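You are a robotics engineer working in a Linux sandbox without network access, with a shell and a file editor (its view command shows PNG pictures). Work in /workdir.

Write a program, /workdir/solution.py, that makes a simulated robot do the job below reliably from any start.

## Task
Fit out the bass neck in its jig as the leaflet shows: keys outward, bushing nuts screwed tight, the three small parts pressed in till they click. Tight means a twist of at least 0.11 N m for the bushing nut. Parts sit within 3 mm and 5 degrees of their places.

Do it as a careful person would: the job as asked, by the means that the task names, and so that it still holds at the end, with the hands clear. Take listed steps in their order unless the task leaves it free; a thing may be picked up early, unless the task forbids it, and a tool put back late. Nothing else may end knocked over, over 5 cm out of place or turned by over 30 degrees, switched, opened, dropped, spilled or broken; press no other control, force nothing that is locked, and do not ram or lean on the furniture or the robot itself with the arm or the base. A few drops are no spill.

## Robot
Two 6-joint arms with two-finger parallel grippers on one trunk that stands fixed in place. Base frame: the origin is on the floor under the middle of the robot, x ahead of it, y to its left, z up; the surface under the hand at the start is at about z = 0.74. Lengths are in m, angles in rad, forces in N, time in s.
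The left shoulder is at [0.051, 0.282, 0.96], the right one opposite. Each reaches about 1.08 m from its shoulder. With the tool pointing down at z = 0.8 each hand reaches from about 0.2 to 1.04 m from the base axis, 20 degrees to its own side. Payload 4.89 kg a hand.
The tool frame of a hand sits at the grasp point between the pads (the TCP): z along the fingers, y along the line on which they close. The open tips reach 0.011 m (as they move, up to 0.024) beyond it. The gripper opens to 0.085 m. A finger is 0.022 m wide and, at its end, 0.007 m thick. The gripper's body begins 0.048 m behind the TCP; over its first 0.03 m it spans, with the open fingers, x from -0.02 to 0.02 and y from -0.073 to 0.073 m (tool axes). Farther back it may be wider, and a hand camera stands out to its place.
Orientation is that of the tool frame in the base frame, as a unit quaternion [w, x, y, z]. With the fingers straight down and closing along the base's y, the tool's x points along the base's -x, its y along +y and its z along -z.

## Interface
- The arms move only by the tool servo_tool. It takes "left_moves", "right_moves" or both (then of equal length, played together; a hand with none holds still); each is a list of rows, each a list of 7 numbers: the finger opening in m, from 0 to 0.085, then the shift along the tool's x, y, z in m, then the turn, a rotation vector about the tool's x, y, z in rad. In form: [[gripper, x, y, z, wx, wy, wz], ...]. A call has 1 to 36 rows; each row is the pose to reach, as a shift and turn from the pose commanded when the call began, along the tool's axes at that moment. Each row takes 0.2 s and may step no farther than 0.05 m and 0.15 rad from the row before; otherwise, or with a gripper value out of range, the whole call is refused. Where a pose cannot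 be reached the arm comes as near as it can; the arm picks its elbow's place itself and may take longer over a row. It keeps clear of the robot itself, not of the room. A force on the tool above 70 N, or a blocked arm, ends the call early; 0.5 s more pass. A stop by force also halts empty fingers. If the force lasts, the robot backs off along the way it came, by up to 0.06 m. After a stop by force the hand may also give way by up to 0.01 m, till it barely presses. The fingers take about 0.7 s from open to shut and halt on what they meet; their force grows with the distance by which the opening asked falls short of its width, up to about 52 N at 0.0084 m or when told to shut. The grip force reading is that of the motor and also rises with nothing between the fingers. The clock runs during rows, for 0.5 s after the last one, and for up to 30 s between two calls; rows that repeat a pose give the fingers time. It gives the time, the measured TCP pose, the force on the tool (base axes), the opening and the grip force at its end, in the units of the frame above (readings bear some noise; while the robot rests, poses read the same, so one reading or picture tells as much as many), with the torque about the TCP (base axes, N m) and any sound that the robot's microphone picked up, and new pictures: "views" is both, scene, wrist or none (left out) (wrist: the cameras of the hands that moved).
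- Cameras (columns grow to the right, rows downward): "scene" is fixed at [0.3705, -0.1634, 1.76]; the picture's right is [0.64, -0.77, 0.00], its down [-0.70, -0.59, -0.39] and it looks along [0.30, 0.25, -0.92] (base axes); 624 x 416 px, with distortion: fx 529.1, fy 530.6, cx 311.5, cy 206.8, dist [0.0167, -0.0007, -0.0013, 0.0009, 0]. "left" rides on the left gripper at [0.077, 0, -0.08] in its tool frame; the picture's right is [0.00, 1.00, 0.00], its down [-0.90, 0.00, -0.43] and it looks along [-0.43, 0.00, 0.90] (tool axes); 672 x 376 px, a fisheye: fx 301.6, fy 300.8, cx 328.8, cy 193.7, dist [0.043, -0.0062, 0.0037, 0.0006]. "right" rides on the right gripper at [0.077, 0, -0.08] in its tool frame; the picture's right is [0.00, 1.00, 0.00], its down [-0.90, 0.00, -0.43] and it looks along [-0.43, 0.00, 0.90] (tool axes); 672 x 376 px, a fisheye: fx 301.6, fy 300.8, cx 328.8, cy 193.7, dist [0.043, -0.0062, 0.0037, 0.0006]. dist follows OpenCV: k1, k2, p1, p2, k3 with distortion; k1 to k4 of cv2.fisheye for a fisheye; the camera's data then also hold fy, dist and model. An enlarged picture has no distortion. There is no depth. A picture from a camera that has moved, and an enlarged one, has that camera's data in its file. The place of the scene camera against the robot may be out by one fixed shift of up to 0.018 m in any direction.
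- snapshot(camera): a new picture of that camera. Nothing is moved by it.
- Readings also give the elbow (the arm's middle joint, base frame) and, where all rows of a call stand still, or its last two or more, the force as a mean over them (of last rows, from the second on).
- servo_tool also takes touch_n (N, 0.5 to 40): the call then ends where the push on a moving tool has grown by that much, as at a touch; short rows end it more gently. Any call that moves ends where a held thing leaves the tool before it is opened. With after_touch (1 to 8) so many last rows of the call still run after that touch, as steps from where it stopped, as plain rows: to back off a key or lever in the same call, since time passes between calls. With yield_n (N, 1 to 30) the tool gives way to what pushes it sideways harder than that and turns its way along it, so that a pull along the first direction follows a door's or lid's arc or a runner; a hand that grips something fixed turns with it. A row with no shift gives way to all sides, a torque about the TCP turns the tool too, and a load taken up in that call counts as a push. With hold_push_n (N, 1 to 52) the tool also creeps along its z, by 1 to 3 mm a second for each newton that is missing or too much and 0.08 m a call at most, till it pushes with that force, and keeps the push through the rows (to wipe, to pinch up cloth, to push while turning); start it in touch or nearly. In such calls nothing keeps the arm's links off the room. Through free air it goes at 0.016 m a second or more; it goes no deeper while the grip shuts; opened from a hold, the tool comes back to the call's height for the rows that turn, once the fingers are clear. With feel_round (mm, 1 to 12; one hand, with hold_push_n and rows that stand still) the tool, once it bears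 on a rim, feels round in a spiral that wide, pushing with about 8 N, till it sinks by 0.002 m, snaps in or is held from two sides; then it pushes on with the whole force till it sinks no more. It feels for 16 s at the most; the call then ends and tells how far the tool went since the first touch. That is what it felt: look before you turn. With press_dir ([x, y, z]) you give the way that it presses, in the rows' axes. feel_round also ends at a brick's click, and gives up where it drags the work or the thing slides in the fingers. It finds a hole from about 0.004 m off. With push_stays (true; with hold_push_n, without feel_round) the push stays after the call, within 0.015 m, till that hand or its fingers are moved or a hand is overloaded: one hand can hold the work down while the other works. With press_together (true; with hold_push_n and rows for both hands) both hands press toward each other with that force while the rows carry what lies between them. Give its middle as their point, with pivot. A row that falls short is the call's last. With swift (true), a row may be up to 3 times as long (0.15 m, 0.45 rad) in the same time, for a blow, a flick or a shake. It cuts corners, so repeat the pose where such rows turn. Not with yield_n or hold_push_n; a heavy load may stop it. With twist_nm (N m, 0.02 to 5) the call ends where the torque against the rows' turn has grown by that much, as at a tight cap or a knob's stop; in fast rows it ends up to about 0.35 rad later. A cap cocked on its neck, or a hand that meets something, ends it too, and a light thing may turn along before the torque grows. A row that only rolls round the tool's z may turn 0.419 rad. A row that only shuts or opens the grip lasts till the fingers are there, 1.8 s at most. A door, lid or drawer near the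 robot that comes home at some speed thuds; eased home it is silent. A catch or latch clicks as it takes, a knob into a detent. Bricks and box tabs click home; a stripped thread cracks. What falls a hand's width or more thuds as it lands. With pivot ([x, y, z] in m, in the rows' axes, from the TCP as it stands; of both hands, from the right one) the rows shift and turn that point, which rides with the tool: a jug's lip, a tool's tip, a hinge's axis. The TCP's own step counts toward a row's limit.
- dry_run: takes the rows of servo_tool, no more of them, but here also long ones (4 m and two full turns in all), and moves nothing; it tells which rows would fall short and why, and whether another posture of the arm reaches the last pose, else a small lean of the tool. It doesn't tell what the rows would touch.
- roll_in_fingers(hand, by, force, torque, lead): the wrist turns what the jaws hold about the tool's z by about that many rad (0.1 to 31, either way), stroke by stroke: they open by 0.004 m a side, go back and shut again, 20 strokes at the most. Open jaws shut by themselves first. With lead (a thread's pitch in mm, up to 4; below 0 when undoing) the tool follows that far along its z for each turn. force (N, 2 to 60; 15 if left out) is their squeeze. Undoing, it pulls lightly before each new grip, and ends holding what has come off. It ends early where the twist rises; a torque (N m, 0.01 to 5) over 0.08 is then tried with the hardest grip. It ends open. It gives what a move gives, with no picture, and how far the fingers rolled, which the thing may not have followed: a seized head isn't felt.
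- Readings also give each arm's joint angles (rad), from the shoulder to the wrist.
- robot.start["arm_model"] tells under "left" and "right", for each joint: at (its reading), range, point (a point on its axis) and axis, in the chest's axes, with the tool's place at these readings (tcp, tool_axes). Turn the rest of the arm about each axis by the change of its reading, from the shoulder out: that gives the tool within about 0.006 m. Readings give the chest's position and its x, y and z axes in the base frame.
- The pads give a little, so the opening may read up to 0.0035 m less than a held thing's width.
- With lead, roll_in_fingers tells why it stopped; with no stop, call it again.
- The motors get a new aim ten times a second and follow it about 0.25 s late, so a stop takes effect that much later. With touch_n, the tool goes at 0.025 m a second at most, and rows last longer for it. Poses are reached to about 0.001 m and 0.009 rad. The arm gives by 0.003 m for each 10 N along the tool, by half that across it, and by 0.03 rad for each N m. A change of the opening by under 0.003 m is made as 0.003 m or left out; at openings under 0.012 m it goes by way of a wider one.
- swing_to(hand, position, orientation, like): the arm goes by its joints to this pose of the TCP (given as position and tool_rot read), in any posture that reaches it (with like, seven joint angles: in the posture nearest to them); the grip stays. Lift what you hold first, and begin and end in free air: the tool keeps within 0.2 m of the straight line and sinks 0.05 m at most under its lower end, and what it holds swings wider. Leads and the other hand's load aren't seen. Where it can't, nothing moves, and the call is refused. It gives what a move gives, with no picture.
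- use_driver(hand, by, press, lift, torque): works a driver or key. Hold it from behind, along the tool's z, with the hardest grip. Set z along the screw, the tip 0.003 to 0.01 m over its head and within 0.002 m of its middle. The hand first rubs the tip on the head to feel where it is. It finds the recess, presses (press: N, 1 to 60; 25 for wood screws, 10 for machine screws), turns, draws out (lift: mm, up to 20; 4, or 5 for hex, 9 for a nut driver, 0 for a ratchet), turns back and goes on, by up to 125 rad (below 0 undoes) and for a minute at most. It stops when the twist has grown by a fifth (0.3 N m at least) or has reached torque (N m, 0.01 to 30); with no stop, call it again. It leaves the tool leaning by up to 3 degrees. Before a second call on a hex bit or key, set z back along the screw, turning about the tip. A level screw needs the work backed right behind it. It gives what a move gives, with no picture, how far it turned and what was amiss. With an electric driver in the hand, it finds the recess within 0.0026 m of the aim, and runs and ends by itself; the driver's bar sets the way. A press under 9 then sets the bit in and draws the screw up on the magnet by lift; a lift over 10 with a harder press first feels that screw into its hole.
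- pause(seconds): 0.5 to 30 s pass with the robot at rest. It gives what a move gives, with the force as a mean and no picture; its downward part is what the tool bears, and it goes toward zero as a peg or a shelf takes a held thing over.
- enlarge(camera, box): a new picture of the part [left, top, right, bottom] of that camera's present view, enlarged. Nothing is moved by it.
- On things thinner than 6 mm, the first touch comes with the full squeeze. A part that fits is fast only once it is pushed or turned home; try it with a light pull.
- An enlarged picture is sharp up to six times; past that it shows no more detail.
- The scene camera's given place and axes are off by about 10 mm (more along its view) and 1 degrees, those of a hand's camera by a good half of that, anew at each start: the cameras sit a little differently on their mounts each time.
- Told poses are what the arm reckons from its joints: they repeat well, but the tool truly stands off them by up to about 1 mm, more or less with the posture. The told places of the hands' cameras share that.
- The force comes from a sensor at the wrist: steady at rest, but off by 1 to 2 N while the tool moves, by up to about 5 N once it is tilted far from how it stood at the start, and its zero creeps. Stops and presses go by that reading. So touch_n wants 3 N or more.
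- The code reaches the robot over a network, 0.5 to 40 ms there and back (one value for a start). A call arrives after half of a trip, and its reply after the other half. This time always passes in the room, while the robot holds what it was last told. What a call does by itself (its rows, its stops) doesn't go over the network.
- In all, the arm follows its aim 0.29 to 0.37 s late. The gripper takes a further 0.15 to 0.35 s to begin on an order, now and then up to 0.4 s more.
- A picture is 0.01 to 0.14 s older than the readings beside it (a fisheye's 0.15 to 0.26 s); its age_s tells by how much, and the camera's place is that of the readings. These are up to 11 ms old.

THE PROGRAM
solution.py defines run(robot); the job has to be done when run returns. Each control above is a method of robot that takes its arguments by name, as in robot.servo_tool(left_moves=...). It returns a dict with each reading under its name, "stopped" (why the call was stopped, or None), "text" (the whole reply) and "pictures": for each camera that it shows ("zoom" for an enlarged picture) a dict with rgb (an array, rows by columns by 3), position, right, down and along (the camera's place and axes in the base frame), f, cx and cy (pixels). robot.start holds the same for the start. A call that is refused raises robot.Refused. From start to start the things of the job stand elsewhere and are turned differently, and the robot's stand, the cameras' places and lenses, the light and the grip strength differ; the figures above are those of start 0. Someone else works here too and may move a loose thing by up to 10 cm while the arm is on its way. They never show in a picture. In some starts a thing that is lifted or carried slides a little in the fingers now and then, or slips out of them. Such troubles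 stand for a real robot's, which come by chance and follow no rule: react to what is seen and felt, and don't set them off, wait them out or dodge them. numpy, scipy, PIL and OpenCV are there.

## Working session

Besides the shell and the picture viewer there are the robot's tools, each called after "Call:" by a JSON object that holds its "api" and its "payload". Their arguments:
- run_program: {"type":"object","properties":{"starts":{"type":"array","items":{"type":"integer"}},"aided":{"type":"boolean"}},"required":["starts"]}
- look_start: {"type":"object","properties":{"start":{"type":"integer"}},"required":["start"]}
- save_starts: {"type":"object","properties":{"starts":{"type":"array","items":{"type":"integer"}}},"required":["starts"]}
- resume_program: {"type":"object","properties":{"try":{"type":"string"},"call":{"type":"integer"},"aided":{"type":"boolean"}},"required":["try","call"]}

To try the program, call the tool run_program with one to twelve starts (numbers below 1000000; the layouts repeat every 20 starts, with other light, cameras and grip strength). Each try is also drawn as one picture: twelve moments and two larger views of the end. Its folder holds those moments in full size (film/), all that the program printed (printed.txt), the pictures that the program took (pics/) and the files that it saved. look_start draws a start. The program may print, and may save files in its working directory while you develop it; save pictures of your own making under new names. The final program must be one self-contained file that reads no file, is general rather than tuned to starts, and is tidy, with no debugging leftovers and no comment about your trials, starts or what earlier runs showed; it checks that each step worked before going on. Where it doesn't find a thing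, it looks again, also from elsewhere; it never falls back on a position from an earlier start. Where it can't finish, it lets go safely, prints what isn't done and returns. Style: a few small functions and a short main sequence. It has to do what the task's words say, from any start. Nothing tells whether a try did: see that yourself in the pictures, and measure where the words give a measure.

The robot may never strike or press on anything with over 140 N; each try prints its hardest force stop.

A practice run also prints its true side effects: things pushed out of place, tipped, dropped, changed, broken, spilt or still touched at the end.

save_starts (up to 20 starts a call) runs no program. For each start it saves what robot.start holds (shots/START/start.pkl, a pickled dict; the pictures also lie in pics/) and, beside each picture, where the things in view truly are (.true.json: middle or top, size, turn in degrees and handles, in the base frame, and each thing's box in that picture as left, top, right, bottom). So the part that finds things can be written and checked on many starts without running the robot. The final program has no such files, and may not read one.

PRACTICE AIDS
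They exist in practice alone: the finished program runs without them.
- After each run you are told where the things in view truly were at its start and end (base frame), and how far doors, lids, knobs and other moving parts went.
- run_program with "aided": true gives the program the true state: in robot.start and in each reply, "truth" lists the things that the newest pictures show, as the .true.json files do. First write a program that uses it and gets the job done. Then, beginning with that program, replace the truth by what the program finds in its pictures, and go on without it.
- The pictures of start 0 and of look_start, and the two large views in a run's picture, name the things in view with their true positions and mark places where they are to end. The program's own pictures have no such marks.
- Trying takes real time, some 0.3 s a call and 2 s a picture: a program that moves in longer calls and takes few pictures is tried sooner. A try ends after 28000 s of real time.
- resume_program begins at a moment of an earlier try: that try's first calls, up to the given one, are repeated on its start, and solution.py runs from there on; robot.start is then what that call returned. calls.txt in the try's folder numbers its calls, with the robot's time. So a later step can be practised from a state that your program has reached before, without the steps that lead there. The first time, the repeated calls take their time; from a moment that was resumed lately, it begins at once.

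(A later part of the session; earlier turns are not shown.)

```bash
cd /workdir && ls && wc -l src/*.py dev_*.py dv.py build.py && cat build.py && cat src/a_geometry.py src/b_shapes.py
```

```text
__pycache__
build.py
dev_a.py
dev_b.py
dev_c.py
dev_collect.py
dev_common.py
dev_d.py
dev_e.py
dev_f.py
dev_g.py
dev_h.py
dev_i.py
devlib.py
devrun.py
dv.py
eng.py
ld0.py
montage.py
mot.py
pics
prog.py
runs
shots
solution.py
src
start0
t1.py
t2.py
t3.py
t4.py
t5.py
t5b.py
t6.py
t7.py
t8.py
t9.py
tmp
   80 src/a_geometry.py
  179 src/b_shapes.py
  171 src/c_vision.py
  159 src/d_hand.py
   69 src/e_jig.py
  110 src/f_bench.py
   77 src/g_survey.py
   24 dev_a.py
   55 dev_b.py
   10 dev_c.py
    8 dev_collect.py
   39 dev_common.py
   50 dev_d.py
   23 dev_e.py
   25 dev_f.py
   39 dev_g.py
   34 dev_h.py
   24 dev_i.py
   60 dv.py
    4 build.py
 1240 total
import glob,sys
src=''.join(open(f).read() for f in sorted(glob.glob('/workdir/src/[a-y]_*.py'))).rstrip()+'\n'
open('/workdir/prog.py','w').write(src)
if len(sys.argv)>1: open('/workdir/solution.py','w').write(src+('\n\n'+open(sys.argv[1]).read() if sys.argv[1]!='final' else ''))
"""Fit out a bass neck in its jig, in the order of the leaflet.

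Things are found by fitting the edges of their solid models to pictures from the hand cameras.
A pose is a 4 x 4 matrix in metres; the models are drawn in millimetres.
"""
from dataclasses import dataclass
from functools import lru_cache
from itertools import product

import cv2
import numpy as np
from numpy.linalg import inv, norm
from scipy import fft
from scipy.ndimage import gaussian_filter, maximum_filter
from scipy.optimize import least_squares
from scipy.spatial import ConvexHull
from scipy.spatial.transform import Rotation

MM = 1e-3
TABLE = 0.74
X, Y, Z = np.eye(3)
DOWN = np.diag([-1.0, 1.0, -1.0])


class Trouble(Exception):
    """A step cannot be done."""


# ---------------------------------------------------------------- poses

def rot(vector):
    return Rotation.from_rotvec(vector).as_matrix()


def rotvec(R):
    return Rotation.from_matrix(R[:3, :3]).as_rotvec()


def pose(p=(0, 0, 0), R=np.eye(3)):
    T = np.eye(4)
    T[:3, :3], T[:3, 3] = R, p
    return T


def apply(T, points):
    return np.asarray(points) @ T[:3, :3].T + T[:3, 3]


def raised(T, height):
    return pose(height * Z) @ T


def wrap(angle):
    return (angle + np.pi) % (2 * np.pi) - np.pi


def yaw_of(T):
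    return np.arctan2(T[1, 0] - T[0, 1], T[0, 0] + T[1, 1])


def swing(a, b):
    """The shortest rotation vector that takes the unit vector a to b."""
    axis = np.cross(a, b)
    return np.arctan2(norm(axis), a @ b) * (axis / norm(axis) if norm(axis) > 1e-9 else X)


def tilt_of(T):
    return np.arccos(np.clip(T[2, 2], -1, 1))


def gap(A, B):
    """The distance and the angle between two poses."""
    return norm(A[:3, 3] - B[:3, 3]), norm(rotvec(inv(A) @ B))


def tool_pose(p, yaw=0.0, pitch=0.0):
    """Fingers down and the camera behind them as seen along yaw; pitch swings the fingers ahead."""
    return pose(p, rot(yaw * Z) @ rot(-pitch * Y) @ DOWN)


# ---------------------------------------------------------------- models

def ring(radius, at=(0, 0), corners=24, phase=0.0):
    a = (np.arange(corners) + phase) * 2 * np.pi / corners
    return radius * np.c_[np.cos(a), np.sin(a)] + at


def rect(x0, x1, y0, y1):
    return np.array([[x0, y0], [x1, y0], [x1, y1], [x0, y1]], float)


def mirrored(half):
    return np.r_[half, np.array(half)[::-1] * [1, -1]]


def level(outline, z):
    return np.c_[outline, np.full(len(outline), z)]


def prism(outline, z0, z1):
    return np.r_[level(outline, z0), level(outline, z1)]


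def box(x0, x1, y0, y1, z0, z1):
    return prism(rect(x0, x1, y0, y1), z0, z1)


def lathe(*profile):
    return np.concatenate([level(ring(radius), z) for radius, z in profile])


def rounded_box(a, b, height, radius):
    steps = np.linspace(0, np.pi / 2, 4)
    ball = [[np.cos(u) * np.cos(w), np.cos(u) * np.sin(w), np.sin(u)] for u in steps for w in steps]
    corner = radius * (np.array(ball) - 1) + [a, b, height / 2]
    return np.concatenate([corner * signs for signs in product((1, -1), repeat=3)]) + height / 2 * Z


def hull_edges(points):
    """Ends, the two face normals and the sharpness of every edge of a convex solid."""
    hull = ConvexHull(points)
    for i, (corners, neighbours) in enumerate(zip(hull.simplices, hull.neighbors)):
        for k, j in enumerate(neighbours):
            m, n = hull.equations[i, :3], hull.equations[j, :3]
            if j > i and m @ n < 0.9999:
                yield points[corners[k - 1]], points[corners[k - 2]], m, n, m @ n < 0.8


class Shape:
    """Convex solids, marks (outline, face normal) on them, and blocks that only hide and collide."""

    def __init__(self, solids=(), marks=(), blocks=(), pitch=1.3):
        self.points = np.concatenate([*solids, *blocks]) * MM
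        self.middle = (self.points.min(0) + self.points.max(0)) / 2
        self.radius = norm(self.points - self.middle, axis=1).max()
        self.planes = [np.unique(ConvexHull(p).equations.round(5), axis=0) * [1, 1, 1, MM]
                       for p in [*solids, *blocks]]
        lines = [edge for solid in solids for edge in hull_edges(solid)]
        lines += [(a, b, n, n, True) for loop, n in marks for a, b in zip(loop, np.roll(loop, -1, 0))]
        samples = []
        for a, b, m, n, sharp in lines:
            count = int(np.ceil(norm(b - a) / pitch))
            samples += [[*(a + (b - a) * (i + 0.5) / count) * MM, *(b - a) / count * MM, *m, *n, sharp]
                        for i in range(count)]
        self.samples = np.reshape(samples, (-1, 13))

    def hides(self, points, eye):
        """Which points the shape hides from the eye, all in its own frame."""
        rays = (eye - points) / norm(eye - points, axis=1)[:, None]
        hidden = np.zeros(len(points), bool)
        for planes in self.planes:
            rate = rays @ planes[:, :3].T + 1e-12
            cross = -(points @ planes[:, :3].T + planes[:, 3] + 0.1 * MM) / rate
            hidden |= np.where(rate < 0, cross, 0).max(1).clip(0) < np.where(rate > 0, cross, 9).min(1)
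        return hidden

    def edges(self, eye):
        """Middles and spans of the pieces of edge that the eye sees."""
        s = self.samples
        first, second = (np.sum((eye - s[:, :3]) * s[:, k:k + 3], 1) > 0 for k in (6, 9))
        s = s[np.where(s[:, 12] > 0, first | second, first ^ second)]
        s = s[~self.hides(s[:, :3], eye)]
        return s[:, :3], s[:, 3:6]

    def distance(self, points, lift=1.0):
        """About how far each point lies outside; with lift, height over a top face counts more."""
        return np.min([((points @ p[:, :3].T + p[:, 3]) * np.where(p[:, 2] > 0.95, lift, 1)).max(1)
                       for p in self.planes], axis=0)


POSTS = [(-26, 25), (-26, -25), (26, 25), (26, -25)]


def jig_shape():
    pockets = [rect(x - 13.55, x + 13.55, y - 13.55, y + 13.55) for x, y in POSTS]
    plate = rect(-62.7, 62.1, -92, 92)
    marks = [(level(o, z), Z) for o in [*pockets, plate] for z in (18, 24)]
    marks += [(level(rect(62.1, 440, -40, 40), 12), Z)]
    blocks = [prism(plate, 0, 18), box(62, 440, -40, 40, 0, 12), box(390, 430, -38, 38, 12, 32),
              box(390, 430, -38, -29.5, 32, 44), box(390, 430, 29.5, 38, 32, 44)]
    blocks += [box(a, b, -92, 92, 18, 24) for a, b in ((-62.7, -39.55), (-12.45, 12.45), (39.55, 62.1))]
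    blocks += [box(-62.7, 62.1, a, b, 18, 24) for a, b in ((-92, -38.55), (-11.45, 11.45), (38.55, 92))]
    return Shape([], marks, blocks, pitch=3)


def neck_shape():
    paddle = np.array([(66, 33.5), (56, 37.3), (46, 38.8), (16, 38.8), (-19, 40.5), (-34, 39.5), (-46, 36.5),
                       (-56, 31), (-60.3, 23.5), (-60.6, 15), (-51, -23), (-46, -32), (-39, -36.8), (-24, -39),
                       (46, -38.8), (56, -37.3), (66, -33.5)])
    throat = mirrored([(66, 33.5), (76, 27.5), (86, 23.3), (99.3, 21)])
    frets = 112 + 508 * (1 - 2 ** (-np.arange(18) / 12))
    dots = [((frets[n - 1] + frets[n]) / 2, y) for n, y in ((3, 0), (5, 0), (7, 0), (9, 0), (12, 11), (12, -11), (15, 0))]
    face = [np.r_[throat[3::-1], paddle[1:-1], throat[:3:-1]], ring(2.85, (52, 0)), rect(72.5, 89.5, -3.75, 3.75)]
    marks = [(level(o, 14.3), Z) for o in face + [ring(7.45, at) for at in POSTS]]
    inlays = [ring(3, at, 12) for at in dots] + [rect(x - 0.8, x + 0.8, -21, 21) for x in frets[1:]]
    marks += [(level(o, 24.7), Z) for o in inlays]
    solids = [prism(mirrored([(112, 21.5), (442, 28)]), 20.5, 24.4), box(99.5, 105, -21.4, 21.4, 17.5, 20.4)]
    blocks = [prism(paddle, 0, 14.2), prism(throat * [1, 0.9], 0, 14.2), box(99.3, 112, -21.4, 21.4, 0, 17.4),
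              prism(mirrored([(112, 21.5), (442, 28)]), 0, 20.5)]
    return Shape(solids, marks, blocks, pitch=2)


def head_shape():
    key = mirrored([(30.3, 3), (33, 7.6), (38, 11.1), (44, 13.4), (50, 14.2), (54.5, 13), (57.5, 8.6), (58.8, 3)])
    shaft, boss = (lathe((r, a), (r, b))[:, [0, 2, 1]] + 7 * Z for r, a, b in ((2.3, 18.3, 30.3), (3.2, 13, 18.3)))
    return Shape([rounded_box(13, 13, 14, 1.5), lathe((6.85, 14), (6.85, 17.6), (4.75, 20.2)),
                  lathe((4.75, 20.2), (4.75, 51), (3.5, 53)), prism(key[:, ::-1], 6.8, 8.7), shaft, boss],
                 [(level(rect(-12.3, 12.3, -12.3, 12.3), 13.9), Z)])


def nut_shape():
    solids = [lathe((6.85, 0), (6.85, 4.6)), lathe((10.95, 4.6), (10.95, 5.5)),
              prism(ring(9.25, corners=6, phase=0.5), 5.5, 15.4)]
    return Shape(solids, [(level(ring(5.2), 15.4), Z), (level(ring(5.2), 0), -Z)])


def string_nut_shape():
    notches = [(y - 1.2, y + 1.2) for y in (-16.5, -5.5, 5.5, 16.5)]
    marks = [(level(rect(-3, 3, a, b), 11), Z) for a, b in notches]
    marks += [(level(rect(a, b, 9.3, 11), 3 * s)[:, [2, 0, 1]], s * X) for a, b in notches for s in (1, -1)]
    return Shape([rounded_box(3, 21.4, 11, 0.5)], marks)


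def cover_shape():
    outline = mirrored([(16.2, 11), (3.6, 10.9), (-2.9, 9.8), (-9.4, 8.5), (-13.9, 6.6), (-16.9, 3.7), (-18, 0.8)])
    return Shape([prism(outline, 5, 7.6), box(-7.7, 7.7, -3.1, 3.1, 0, 5)], [(level(outline * [0.96, 0.935], 8), Z)])


def retainer_shape():
    return Shape([lathe((1.5, 0), (2.35, 1), (2.35, 8)), lathe((5.95, 8), (5.95, 11)),
                  lathe((5.95, 11), (7.95, 12), (7.95, 18.3), (7.2, 19))])


def board_shape():
    pegs = [lathe((3.9, 12), (3.9, 19)) + [x, y, 0] for x, y in product((-26, 26), (-68, -20))]
    rails = [box(-15, 15, y, y + 3, 12, 15) for y in (63.5, 73.5)] + [box(x, x + 4, 21, 31, 12, 18) for x in (11, 33)]
    holes = [(level(outline, 12), Z) for outline in (rect(15, 33, 22, 30), ring(2.8, (-30, 26), 12))]
    return Shape([box(-52, 52, -92, 92, 0, 12), *pegs, *rails], holes, pitch=2.5)


def tip_reach(opening):
    """How far the fingertips stand out beyond the TCP."""
    return np.interp(opening, [0, 0.02, 0.04, 0.06, 0.075, 0.085], [24.0, 24.2, 22.3, 18.9, 14.6, 10.9]) * MM


@lru_cache
def hand_shape(opening_mm, whole=False):
    """The fingers, which the hand's camera sees, or the whole hand."""
    g, e = opening_mm / 2, tip_reach(opening_mm * MM) / MM
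    finger = [box(-11, 11, g, g + 7, e - 39, e), box(-8, 8, g + 7, g + 13.5, e - 39, e - 6),
              np.r_[level(rect(-14, 14, g, g + 31), e - 39), prism(rect(-19, 19, 6, 63 + g / 4), -92, -68)]]
    palm = np.r_[level(rect(-20, 20, -25, 25), -47), level(rect(-24, 24, -42, 42), -80)]
    body = [lathe((30, -80), (38, -95), (44, -260)), box(-54, -28, -18, 18, -135, -83), box(38, 101, -24, 24, -122, -77)]
    return Shape([palm, *finger] + [p * [1, -1, 1] for p in finger] + body * whole, pitch=6)


JIG, NECK, BOARD = jig_shape(), neck_shape(), board_shape()
```

```bash
cd /workdir && cat src/c_vision.py src/d_hand.py
```

```text
# ---------------------------------------------------------------- pictures

BINS = 8
CAMERA = pose([0.077, 0, -0.08], np.array([[0, -0.9026, -0.4305], [1, 0, 0], [0, -0.4305, 0.9026]]))


class View:
    """An enlarged picture with its camera, and what stands in the way in it."""

    def __init__(self, picture, told_axes, hand):
        self.rgb, self.f, self.centre = picture["rgb"], picture["f"], np.array([picture["cx"], picture["cy"]])
        axes = rot(rotvec(np.array([picture["right"], picture["down"], picture["along"]]).T))
        self.told_tool = pose(picture["position"] - told_axes @ CAMERA[:3, 3], told_axes)
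        self.on_tool = pose(CAMERA[:3, 3], told_axes.T @ axes)
        self.image = cv2.GaussianBlur(np.sqrt(self.rgb.astype(np.float32) + 10), (0, 0), 0.8)
        self.fingers, self.white = hand_shape(round(hand.width / MM)), hand.white
        self.fields = {}
        self.place(hand.world, hand.mount)

    def place(self, world, mount):
        """Puts the camera where the corrections for its arm and for its mount say."""
        self.tool = world @ self.told_tool
        self.T = self.tool @ pose(self.on_tool[:3, 3] + mount[:3], rot(mount[3:]) @ self.on_tool[:3, :3])

    @property
    def eye(self):
        return self.T[:3, 3]

    def project(self, points):
        local = (np.asarray(points) - self.eye) @ self.T[:3, :3]
        return self.centre + self.f * local[..., :2] / np.maximum(local[..., 2:], 1e-3)

    def shows(self, points, margin=4):
        pixels = self.project(points)
        return np.all((pixels > margin) & (pixels < np.array(self.rgb.shape[1::-1]) - margin), axis=-1)

    def sample(self, image, points):
        pixels = self.project(points).astype(np.float32)
        return cv2.remap(image, pixels[..., 0], pixels[..., 1], cv2.INTER_LINEAR)

    def free(self, points, others=()):
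        """Which points are in the picture and hidden neither by the hand nor by the others."""
        free = self.shows(points)
        for shape, T in [(self.fingers, self.tool), *others]:
            free &= ~shape.hides(apply(inv(T), points), apply(inv(T), self.eye))
        return free

    def outline(self, shape, T, others=()):
        """The visible edge points of a shape at T, with their pixels, normals and lengths in pixels."""
        points, spans = shape.edges(apply(inv(T), self.eye))
        free = self.free(apply(T, points), others)
        points, spans = points[free], spans[free]
        pixels = self.project(apply(T, points))
        along = self.project(apply(T, points + spans)) - pixels
        length = norm(along, axis=1) + 1e-9
        return points, pixels, along[:, ::-1] * [1, -1] / length[:, None], length

    def nearest_edges(self, pixels, normals, reach):
        """The offset along each normal to the likeliest edge within reach, and its contrast."""
        if not len(pixels):
            return np.zeros(0), np.zeros(0)
        steps = np.arange(-reach - 1.5, reach + 1.6, 0.5)
        profile = 0
        for side in (-1, 0, 1):
            grid = (pixels + side * normals[:, ::-1] * [1, -1])[:, None] + normals[:, None] * steps[:, None]
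            profile += cv2.remap(self.image, grid.astype(np.float32), None, cv2.INTER_LINEAR,
                                 borderMode=cv2.BORDER_REPLICATE) / 3
        slope = norm(profile[:, 4:] - profile[:, :-4], axis=2)
        before, here, after, steps = slope[:, :-2], slope[:, 1:-1], slope[:, 2:], steps[3:-3]
        merit = ((here > before) & (here >= after)) * np.sqrt(here.clip(0, 1.5)) * np.exp(-0.85 * (steps / reach) ** 2)
        best = np.arange(len(pixels)), merit.argmax(1)
        bend = np.minimum(before[best] - 2 * here[best] + after[best], -1e-6)
        found = merit[best] > 0
        return (steps[best[1]] + 0.25 * (before[best] - after[best]) / bend) * found, here[best] * found

    def matches(self, shape, T, reach, others=()):
        """Model points, the pixels where their edges were found, their normals and weights."""
        points, pixels, normals, length = self.outline(shape, T, others)
        offset, contrast = self.nearest_edges(pixels, normals, reach)
        weight = np.sqrt((contrast / 0.6).clip(0, 1) * (length / 3).clip(0, 1))
        return points, pixels + normals * offset[:, None], normals, weight

    def misfit(self, T, points, pixels, normals):
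        return np.sum((self.project(apply(T, points)) - pixels) * normals, 1)

    def slopes(self, points, normals):
        """How the offset along each normal grows with a shift of its point."""
        local = (points - self.eye) @ self.T[:3, :3]
        inward = -np.sum(normals * local[:, :2], 1) / local[:, 2]
        return self.f / local[:, 2:] * np.c_[normals, inward] @ self.T[:3, :3].T

    def pixels_per_mm(self, point):
        return self.f * MM / norm(point - self.eye)

    def field(self, shrink):
        """For each direction, how much more of an edge there is at each pixel than round about it."""
        if shrink not in self.fields:
            image = cv2.resize(self.image, None, fx=1 / shrink, fy=1 / shrink, interpolation=cv2.INTER_AREA)
            du, dv = (cv2.Sobel(image, -1, k, 1 - k, scale=0.25) for k in (1, 0))
            uu, uv, vv = (np.sum(a * b, 2) for a, b in ((du, du), (du, dv), (dv, dv)))
            angle, strength = np.arctan2(2 * uv, uu - vv), np.sqrt(uu + vv)
            strength = strength ** 2 / (strength ** 2 + 0.5 ** 2)
            maps = []
            for k in range(BINS):
                edge = strength * np.exp(5 * (np.cos(angle - 2 * np.pi * k / BINS) - 1)).astype(np.float32)
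                edge = cv2.GaussianBlur(cv2.dilate(edge, np.ones((3, 3))), (0, 0), 0.8)
                maps.append(edge - 0.7 * cv2.blur(edge, (21, 21)))
            self.fields[shrink] = np.array(maps)
        return self.fields[shrink]

    def scores(self, shape, T, shifts, others=()):
        """The length of the shape's edges, in millimetres, that the view bears out at each shift, and their whole length."""
        points, pixels, normals, length = self.outline(shape, T, others)
        scale = self.pixels_per_mm(apply(T, shape.middle))
        shrink = max(1, round(scale / 2))
        field = self.field(shrink)
        u, v = (((pixels[:, [k]] + self.slopes(apply(T, points), np.eye(2)[[k] * len(points)]) @ shifts.T + 0.5) / shrink)
                .astype(int).clip(0, field.shape[2 - k] - 1) for k in (0, 1))
        bins = np.round(np.arctan2(normals[:, 1], normals[:, 0]) / np.pi * BINS).astype(int) % BINS
        return length / scale @ field[bins[:, None], v, u], length.sum() / scale


def scan(views, shape, poses, shifts, others=()):
    """Each pose at the best of the shifts, with its score; the best first."""
    found = []
    for T in poses:
        seen, whole = (sum(terms) for terms in zip(*(view.scores(shape, T, shifts, others) for view in views)))
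        found.append((seen.max() / (whole + 10), pose(shifts[seen.argmax()]) @ T))
    return sorted(found, key=lambda entry: -entry[0])


LYING = np.array([20 * MM, 20 * MM, 0.01 * MM, 1e-4, 1e-4, 1])
RESTING = np.array([20 * MM, 20 * MM, 0.7 * MM, 0.04, 0.04, 1])
LOOSE = np.array([20 * MM, 20 * MM, 5 * MM, 0.3, 0.3, 1])


def refine(views, shape, T, slack=LYING, reaches=(3, 2, 1.2, 0.7, 0.4), others=(), frame=None):
    """The pose near T that fits the views best. Slack is how far it may shift and turn along
    the axes of frame; reaches, in millimetres, how far off an edge may lie in each round."""
    frame = pose(apply(T, shape.middle)) if frame is None else frame
    local, change = inv(frame) @ T, np.zeros(6)
    for reach in reaches:
        pixels = [max(2, reach * view.pixels_per_mm(apply(T, shape.middle))) for view in views]
        found = [view.matches(shape, T, wide, others) for view, wide in zip(views, pixels)]
        for _ in range(3):
            rows, errors = [np.diag(1 / slack)], [change / slack]
            for view, wide, (points, targets, normals, weight) in zip(views, pixels, found):
                error = view.misfit(T, points, targets, normals)
                weight = weight / np.hypot(1, 3 * error / wide) * 2 / wide
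                slope = view.slopes(apply(T, points), normals) @ frame[:3, :3]
                lever = apply(inv(frame) @ T, points) - change[:3]
                rows.append(np.c_[slope, np.cross(lever, slope)] * weight[:, None])
                errors.append(error * weight)
            change -= np.linalg.lstsq(np.concatenate(rows), np.concatenate(errors), rcond=None)[0]
            T = frame @ pose(change[:3], rot(change[3:])) @ local
    return T


def evidence(views, shape, T, others=(), reach=0.5):
    """The share of the shape's visible edges that the views bear out, from 0 to 1."""
    seen = total = 0
    for view in views:
        _, pixels, normals, length = view.outline(shape, T, others)
        scale = view.pixels_per_mm(apply(T, shape.middle))
        wide = max(1.5, reach * scale)
        offset, contrast = view.nearest_edges(pixels, normals, wide)
        seen += length @ ((contrast / 0.6).clip(0, 1) * np.exp(-(offset / wide) ** 2)) / scale
        total += length.sum() / scale
    return seen / (total + 10)


# ---------------------------------------------------------------- hands

OPEN = 0.085
CRUISE = TABLE + 0.17


def aim(target, distance, yaw, lean):
    """The tool pose whose camera sees the target clear of the fingers, along yaw, leaning from the vertical."""
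    sight = rot(yaw * Z) @ rot(-lean * Y) @ -Z
    R = tool_pose((0, 0, 0), yaw, lean - 0.22)[:3, :3]
    return pose(target - distance * sight - R @ CAMERA[:3, 3], R)


class Hand:
    """One arm with its gripper and camera. Its poses are in the frame that both hands share."""

    def __init__(self, robot, side):
        self.robot, self.side, self.reply = robot, side, robot.start
        model, turning = robot.start["arm_model"][side], [0, 1, 3, 4, 5, 6]
        chest = pose(robot.start["chest position"], np.array(robot.start["chest axes"]).T)
        self.joints = apply(chest, np.array(model["point"])[turning])
        self.axes = np.array(model["axis"])[turning] @ chest[:3, :3].T
        self.rest_angles = np.array(model["at"])[turning]
        self.rest = chest @ pose(model["tcp"], np.array(model["tool_axes"]).T)
        self.sign = np.sign(self.joints[0, 1])
        self.world, self.mount, self.white = np.eye(4), np.zeros(6), np.ones(3)
        self.offsets = [robot.start["pictures"][side]["position"] - apply(self.reading, CAMERA[:3, 3])]
        self.opening, self.commanded = OPEN, self.told

    def read(self, name):
        return np.array(self.reply[f"{self.side}_{name}"])

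    @property
    def reading(self):
        return pose(self.read("position"), Rotation.from_quat(self.read("tool_rot")[[1, 2, 3, 0]]).as_matrix())

    @property
    def told(self):
        """The reading, less the offset by which it stands off the camera's told place."""
        return pose(np.mean(self.offsets, 0)) @ self.reading

    @property
    def T(self):
        return self.world @ self.told

    @property
    def width(self):
        return float(self.read("grip_width"))

    def heading(self, T):
        """The direction in which the arm stands out to reach T."""
        out = (T[:3, 3] - 0.26 * T[:3, 2] - self.joints[0])[:2]
        return np.arctan2(out[1], out[0]) + self.sign * np.arcsin(min(1, 0.133 / norm(out)))

    def coordinates(self, T):
        """Position, lean and yaw of T, the yaw counted as the last joint would turn."""
        lean = swing(-Z, T[:3, 2])
        yaw, heading = yaw_of(rot(-lean) @ T[:3, :3] @ DOWN), self.heading(T)
        return np.r_[T[:3, 3], lean, heading + wrap(yaw - heading)]

    def chain(self, angles):
        T, points, axes = np.eye(4), [], []
        for point, axis, R in zip(self.joints, self.axes, rot(self.axes * (angles - self.rest_angles)[:, None])):
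            points.append(apply(T, point))
            axes.append(T[:3, :3] @ axis)
            T = T @ pose(point - R @ point, R)
        return T @ self.rest, np.array(points), np.array(axes)

    def wrist_at(self, T):
        """The places of the wrist's joints at T, or None where the arm is not at ease there."""
        heading = self.heading(T)
        q = np.array([-self.sign * heading, 0.4, 1.6, 2.0, 1.57, self.sign * (self.coordinates(T)[6] - heading)])
        for _ in range(20):
            F, points, axes = self.chain(q)
            error = np.r_[T[:3, 3] - F[:3, 3], rotvec(T @ inv(F))]
            if abs(error).max() < 1e-3:
                return points[3:] if 0.35 < q[2] < 2.6 and 0.4 < q[4] < 2.74 and abs(q[5]) < 2.85 else None
            J = np.c_[np.cross(axes, F[:3, 3] - points), axes].T
            step = J.T @ np.linalg.solve(J @ J.T + 1e-4 * np.eye(6), error)
            q += step / max(1, 2 * abs(step).max())
        return None

    def reaches(self, *poses):
        return all(self.wrist_at(T) is not None for T in poses)

    def play(self, path, **options):
        """Runs through the told poses of path; tells whether nothing stopped the hand."""
        while path:
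            shares = int(np.ceil(max(np.divide(gap(self.commanded, path[0]), (0.045, 0.145)))))
            first = inv(self.commanded) @ path[0]
            steps = [pose(first[:3, 3] * k / shares, rot(rotvec(first) * k / shares)) for k in range(1, shares)][:15]
            steps, path = steps + [inv(self.commanded) @ T for T in path[:20]], path[20:]
            rows = [[float(v) for v in (self.opening, *T[:3, 3], *rotvec(T))] for T in steps]
            self.reply = self.robot.servo_tool(**{f"{self.side}_moves": rows}, views="none", **options)
            self.commanded = self.commanded @ steps[-1]
            distance, angle = gap(self.commanded, self.told)
            if self.reply["stopped"] or distance > 3 * MM or angle > 0.03:
                self.commanded = self.told
            if self.reply["stopped"]:
                return False
        return True

    def path(self, *goals, step=0.035):
        """Told poses that ease from one goal to the next."""
        poses, a = [], self.coordinates(self.commanded)
        for goal in goals:
            b = self.coordinates(inv(self.world) @ goal)
            count = int(np.ceil(1.5 * max(norm((b - a)[:3]) / step, (norm((b - a)[3:6]) + abs(b - a)[6]) / 0.14, 0.1)))
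            t = np.arange(1, count + 1)[:, None] / count
            poses += [pose(c[:3], rot(c[3:6]) @ rot(c[6] * Z) @ DOWN) for c in a + (b - a) * t * t * (3 - 2 * t)]
            a = b
        return poses

    def move(self, *goals, step=0.035, rest=0, **options):
        path = self.path(*goals, step=step)
        return self.play(path + path[-1:] * rest, **options)

    def travel(self, goal, rest=2):
        """Goes to the goal above everything that lies on the bench."""
        here = self.world @ self.commanded
        if gap(here, goal)[0] < 0.03 and gap(here, goal)[1] < 0.2:
            return self.move(goal, rest=rest)
        way = [raised(T, max(0, CRUISE - T[2, 3])) for T in (here, goal)]
        return self.move(*way, goal, rest=rest)

    def settle(self, goal, within=0.3 * MM):
        """Goes to the goal; the joints stick and slip, so it takes a few nudges to stand right over it."""
        self.move(goal, step=0.01, rest=2)
        for _ in range(8):
            miss = (goal[:3, 3] - self.T[:3, 3]) * [1, 1, 0]
            if norm(miss) < within:
                break
            self.play([pose(0.6 * miss) @ self.commanded] * 2)

    def shift(self, by, step=0.01, **options):
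        """Moves in a straight line from where the hand is aimed; tells whether nothing stopped it."""
        count = int(np.ceil(norm(by) / step + 1e-9))
        return self.play([pose(by * (k + 1) / count) @ self.commanded for k in range(count)], **options)

    def grip(self, opening):
        self.opening = float(np.clip(opening, 0, OPEN))
        self.play([self.commanded] * 4)

    def look(self, target, span):
        """An enlarged picture that takes in about span metres round the target."""
        lens = self.robot.start["pictures"][self.side]
        sight = apply(inv(self.T @ pose(self.mount[:3]) @ CAMERA), target)
        off = np.arctan2(norm(sight[:2]), sight[2])
        bent = off * (1 + lens["dist"] @ off ** np.array([2, 4, 6, 8]))
        middle = [lens["cx"], lens["cy"]] + lens["f"] * bent * sight[:2] / (norm(sight[:2]) + 1e-9)
        size = np.array(lens["rgb"].shape[1::-1])
        half = np.clip(lens["f"] * np.arctan(span / 2 / norm(sight)), size[0] / 12, size[0] / 3) * np.array([1, 0.5])
        middle = np.clip(middle, half, size - half)
        box = [int(v) for v in (*(middle - half), *(middle + half))]
        picture = self.robot.enlarge(camera=self.side, box=box)["pictures"]["zoom"]
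        self.offsets.append(picture["position"] - apply(self.reading, CAMERA[:3, 3]))
        return View(picture, self.told[:3, :3], self)
```

```bash
cd /workdir && cat src/e_jig.py src/f_bench.py src/g_survey.py
```

```text
# ---------------------------------------------------------------- the bench from above

CELL = 3 * MM


def plan(views, middle, half, others=()):
    """A level grid round a point, and the edges that the views show on it, as complex numbers
    whose angle is twice that of the edge's normal."""
    x, y = (np.arange(-round(reach / CELL) * 2, round(reach / CELL) * 2 + 1) * CELL / 2 for reach in half)
    grid = middle + np.stack([*np.meshgrid(x, y), np.zeros((len(y), len(x)))], -1)
    layers, count = [], 0
    for view in views:
        seen = view.shows(grid)
        seen[seen] = view.free(grid[seen], others)
        seen = cv2.erode(seen.astype(np.float32), np.ones((5, 5)))
        image = view.sample(cv2.GaussianBlur(view.image, (0, 0), 0.5 * view.pixels_per_mm(middle)), grid)
        edges = np.sum((cv2.Sobel(image, -1, 1, 0, scale=0.25) + 1j * cv2.Sobel(image, -1, 0, 1, scale=0.25)) ** 2, 2)
        layers.append(seen * edges / (abs(edges) + 0.5))
        count = count + seen
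    return grid[::2, ::2], np.array(layers) / np.maximum(count, 1)


def spot(views, shape, middle, half, others):
    """Poses on the table at which the outline of a big thing matches the views, the best first."""
    grid, layers = plan(views, middle, half, others)
    edges = gaussian_filter(layers.sum(0), 2)[::2, ::2]
    size = [fft.next_fast_len(n + round(shape.radius / CELL)) for n in edges.shape]
    spectrum, found = fft.fft2(edges, size), []
    points, spans = shape.edges(100 * Z)
    for yaw in np.radians(np.arange(0, 360, 2)):
        T = pose(R=rot(yaw * Z)) @ pose(-shape.middle * [1, 1, 0])
        along, stamp = spans @ T[:2, :3].T @ [1, 1j], np.zeros(size, np.complex64)
        cells = np.round(apply(T, points) / CELL).astype(int)
        np.add.at(stamp, (cells[:, 1] % size[0], cells[:, 0] % size[1]), -along ** 2 / (abs(along) + 1e-9))
        score = fft.ifft2(spectrum * fft.fft2(stamp).conj()).real[:len(edges), :edges.shape[1]]
        found.append((score.max(), pose([*grid.reshape(-1, 3)[score.argmax(), :2], TABLE]) @ T))
    return [T for _, T in sorted(found, key=lambda entry: -entry[0])]


def find_big(views, shape, middle, half, slack=LYING, others=()):
    """The pose of a big thing that lies within half of the middle, and the evidence for it."""
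    fits = [refine(views, shape, T, slack, (6, 4, 3, 2, 1.5, 1))
            for T in spot(views, shape, middle, half, others)[:6]]
    return max(((evidence(views, shape, T, reach=1), T) for T in fits), key=lambda entry: entry[0])


def calibrate(views, guess):
    """The error of a camera's mount, and the pose of the jig as that arm reckons it."""
    def misfits(x, found, slack):
        for view in views:
            view.place(np.eye(4), x[:6])
        T = guess @ pose(x[6:9], rot(x[9:]))
        return np.concatenate([view.misfit(T, *match[:3]) * match[3] for view, match in found] + [x / slack])

    x, poses = np.zeros(12), [spot_jig(view, guess[:3, 3], 0.17) for view in views]
    for height, reaches in ((0.01 * MM, (6, 4, 3, 2, 1.5, 1)), (2 * MM, (3, 2, 1.5, 1)), (2 * MM, (1.5, 1))):
        fits = [(view, refine([view], JIG, T, np.array([0.02, 0.02, 0.01, 0.01, 0.01, 0.1]), reaches))
                for view, T in zip(views, poses) if T is not None]
        found = [(view, view.matches(JIG, T, 2)) for view, T in fits if evidence([view], JIG, T, reach=1) > 0.7]
        if len(found) < 4:
            raise Trouble("the jig's plate is not seen well enough to measure by")
        terms = found, np.array([0.02] * 6 + [0.1, 0.1, height, 0.002, 0.002, 1])
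        x = least_squares(misfits, x, x_scale=0.01, args=terms).x
        x = least_squares(misfits, x, x_scale=0.01, args=terms, loss="cauchy", f_scale=0.5).x
        misfits(x, *terms)
        poses = [guess @ pose(x[6:9], rot(x[9:]))] * len(views)
    return x[:6], poses[0]


# ---------------------------------------------------------------- the things on the bench

@dataclass(eq=False)
class Kind:
    """A sort of thing. Lies lists its ways to rest: the tilt, the side that is down and the range of
    yaws that look different. It is held for fitting over a point of its x axis, where it has the given
    width, with the fingertips at the height tips and the tool at one of the yaws. Millimetres and degrees."""
    name: str
    shape: Shape
    count: int = 1
    lies: tuple = ()
    over: float = 0
    width: float = 0
    tips: float = 0
    yaws: tuple = ()

    def grips(self):
        height = self.tips * MM + tip_reach(self.width * MM)
        return [tool_pose([self.over * MM, 0, height], np.radians(yaw)) for yaw in self.yaws]

    def rests(self, tilt, down, span):
        """The poses in which it rests in one way on the level z = 0, with its axis over the origin."""
        R = rot(np.radians(tilt) * Y) @ rot(-np.radians(down) * Z)
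        T = pose([*-R[:2, 2] * self.shape.middle[2], -(self.shape.points @ R[2]).min()], R)
        step = min(0.3, 4.5 * MM / norm(apply(T, self.shape.points)[:, :2], axis=1).max())
        return [pose(R=rot(yaw * Z)) @ T for yaw in np.arange(0, np.radians(span), step)]


JIG_KIND = Kind("jig", JIG)
BOARD_KIND = Kind("parts board", BOARD)
NECK_KIND = Kind("bass neck", NECK, 1, (), 225, 47.4, 5, (0, 180))
HEAD = Kind("machine head", head_shape(), 4, ((0, 0, 360), (102, 0, 360), (102, 180, 360), (100, -90, 360)),
            0, 9.5, 26, range(0, 360, 30))
NUT = Kind("bushing nut", nut_shape(), 4, ((0, 0, 60), (180, 0, 60), (109, 0, 360), (55, 0, 360)),
           0, 16, 7.5, range(30, 360, 60))
STRING_NUT = Kind("string nut", string_nut_shape(), 1, ((90, 0, 360), (0, 0, 180), (180, 0, 180), (90, 25, 360), (90, -25, 360)),
                  0, 6, 7, (90, 270))
COVER = Kind("truss rod cover", cover_shape(), 1, ((0, 0, 360), (180, 0, 360)),
             4, 22, 4.5, (0, 180))
RETAINER = Kind("string retainer", retainer_shape(), 1, ((0, 0, 1), (180, 0, 1), (90, 0, 360), (64, 0, 360)),
                0, 15.9, 10, range(0, 360, 30))
PARTS = HEAD, NUT, STRING_NUT, COVER, RETAINER


@dataclass(eq=False)
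class Thing:
    kind: Kind
    T: np.ndarray
    fitted: bool = False

    @property
    def middle(self):
        return apply(self.T, self.kind.shape.middle)


class Bench:
    """Both hands, and what is known to lie before them."""

    def __init__(self, robot):
        self.hands = [Hand(robot, "left"), Hand(robot, "right")]
        self.things = []

    def all(self, kind):
        return [thing for thing in self.things if thing.kind is kind]

    def one(self, kind):
        return self.all(kind)[0]

    def solids(self, near, *but, within=0.12):
        """The shapes and poses of the things near a point."""
        return [(t.kind.shape, t.T) for t in self.things
                if t not in but and norm(t.middle - near) < t.kind.shape.radius + within]

    def levels(self, near, *but):
        """The heights of the tops on which a part at this place may rest."""
        points = level(near[:2] + np.r_[ring(0.012, corners=8), [[0, 0]]], TABLE + 0.1)
        tops = np.full(len(points), TABLE)
        for thing in self.things:
            if thing.kind not in PARTS and thing not in but:
                for height in TABLE + np.array([12, 24, 46.3, 56.4]) * MM:
                    below = apply(inv(thing.T), np.c_[points[:, :2], np.full(len(points), height - 1.5 * MM)])
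                    tops[thing.kind.shape.distance(below) < 0] = height
        return np.unique(tops)

    def other(self, hand):
        return self.hands[hand is self.hands[0]]

    def park(self, hand):
        home = tool_pose([0.42, 0.6 * hand.sign, 1.05])
        if gap(hand.T, home)[0] > 0.02:
            hand.travel(home, rest=0)

    def go(self, hand, goal):
        self.park(self.other(hand))
        if not hand.travel(goal) or gap(hand.T, goal)[0] > 4 * MM:
            raise Trouble(f"the {hand.side} hand does not get to where it should")

    def clearance(self, T, opening, *but):
        """The least gap between a hand at T and the things, up to 2 cm."""
        hand = hand_shape(round(opening / MM), whole=True)
        points = apply(T, np.r_[hand.points, hand.samples[:, :3]])
        gaps = [0.02, 4 * (points[:, 2].min() - TABLE)]
        for shape, place in self.solids(T[:3, 3], *but, within=0.2):
            local = apply(inv(place), points)
            local = local[np.all((local > shape.points.min(0) - 0.02) & (local < shape.points.max(0) + 0.02), 1)]
            if len(local):
                gaps += [shape.distance(local, 4).min(), hand.distance(apply(inv(T) @ place, shape.points)).min()]
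        return min(gaps)


# ---------------------------------------------------------------- finding

def find_jig(bench, hand):
    """Finds the jig, and measures by it the camera's mount and the arm's offset."""
    for spot in ((0.62, 0.1), (0.55, -0.15), (0.55, 0.3)):
        target = np.r_[spot, TABLE]
        bench.go(hand, aim(target, 0.42, 0, 0.2))
        view = hand.look(target, 0.55)
        hand.white = view.white = np.median(view.rgb.reshape(-1, 3), 0)
        guess = spot_jig(view, target, 0.35)
        if guess is not None:
            break
    else:
        raise Trouble("the jig is not found")
    plate = apply(guess, 24 * MM * Z)
    yaw = hand.heading(tool_pose(plate))
    stands = [tool_pose(plate + 0.2 * Z, yaw + a) for a in (2.35, 0.8, -0.8, -2.35)]
    stands += [tool_pose(plate + 0.06 * Z, yaw + a) for a in (-2.35, -0.8, 0.8, 2.35)]
    stands += [tool_pose(plate + 0.13 * Z + side * Y, yaw) for side in (-0.09, 0.09)]
    stands += [aim(plate, 0.24, yaw + a, 0.8) for a in (-0.7, 0.7)]
    views = [hand.look(plate, 0.25) for T in stands if hand.reaches(T) and hand.move(T, rest=2)]
    hand.mount, T = calibrate(views, guess)
    if not bench.things:
        bench.things.append(Thing(JIG_KIND, pose([*T[:2, 3], TABLE], rot(yaw_of(T) * Z)), fitted=True))
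    hand.world = pose(bench.one(JIG_KIND).T[:3, 3] - T[:3, 3])


def survey(bench, yaw=0.0, wider=1.0):
    """Pictures of the whole bench round the jig."""
    views, middle = [], bench.one(JIG_KIND).T[:3, 3]
    for hand, columns in zip(bench.hands, ((0.24, 0.07, -0.1), (-0.22, -0.37, -0.52))):
        for k, y in enumerate(columns):
            for x, lean in ((-0.2, 0.15), (-0.04, 0.25), (0.12, 0.35))[::(-1) ** k]:
                target = middle + [x * wider, y * wider, 0]
                T = aim(target, 0.3, yaw * hand.sign, lean)
                if hand.reaches(T):
                    bench.go(hand, T)
                    views.append(hand.look(target, 0.33))
    return views


def spots(bench, views, middle, half):
    """Places where the views show a small cluster of edges that no known big thing explains, the likeliest first."""
    grid, layers = plan(views, middle, half)
    busy = abs(layers).sum(0)[::2, ::2]
    known = np.zeros(busy.shape, np.uint8)
    for thing in bench.things:
        if thing.kind not in PARTS:
            points = apply(thing.T, thing.kind.shape.samples[:, :3])
            for u, v in np.round((points - grid[0, 0])[:, :2] / CELL).astype(int):
                cv2.circle(known, (int(u), int(v)), 1, 1, -1)
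    busy *= 1 - known
    lump = gaussian_filter(busy, 2.8) - gaussian_filter(busy, 9)
    peaks = (lump == maximum_filter(lump, 7)) & (lump > 0.08)
    return grid[peaks][np.argsort(-lump[peaks])], np.sort(lump[peaks])[::-1]


def identify(bench, views, kind, near, spread, lies, *but):
    """The pose near a point in which a kind of part fits the views best, and the evidence for it."""
    shape, others = kind.shape, bench.solids(near, *but, within=0.05)
    ticks = np.arange(-spread, spread, 1.5 * MM)
    views = [view for view in views if view.free(near + level(ring(0.015, corners=4), 0)).all()]
    views = sorted(views, key=lambda view: norm(view.project(near) - view.centre))[:4]
    if len(views)<2: return 0,0,None
    fits = []
    for lie in lies:
        found = []
        for height in bench.levels(near):
            poses = [pose([*near[:2], height]) @ T for T in kind.rests(*lie)]
            found += scan(views[:2], shape, poses, level(list(product(ticks, ticks)), 0))
        for score, T in sorted(found, key=lambda entry: -entry[0])[:2]:
            if score<.12: continue
            T = refine(views, shape, T, RESTING, (2, 1.4, 1, 0.7), others)
            fits.append((evidence(views, shape, T, others), score, T))
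    return max(fits, key=lambda entry: entry[0]) if fits else (0,0,None)
```

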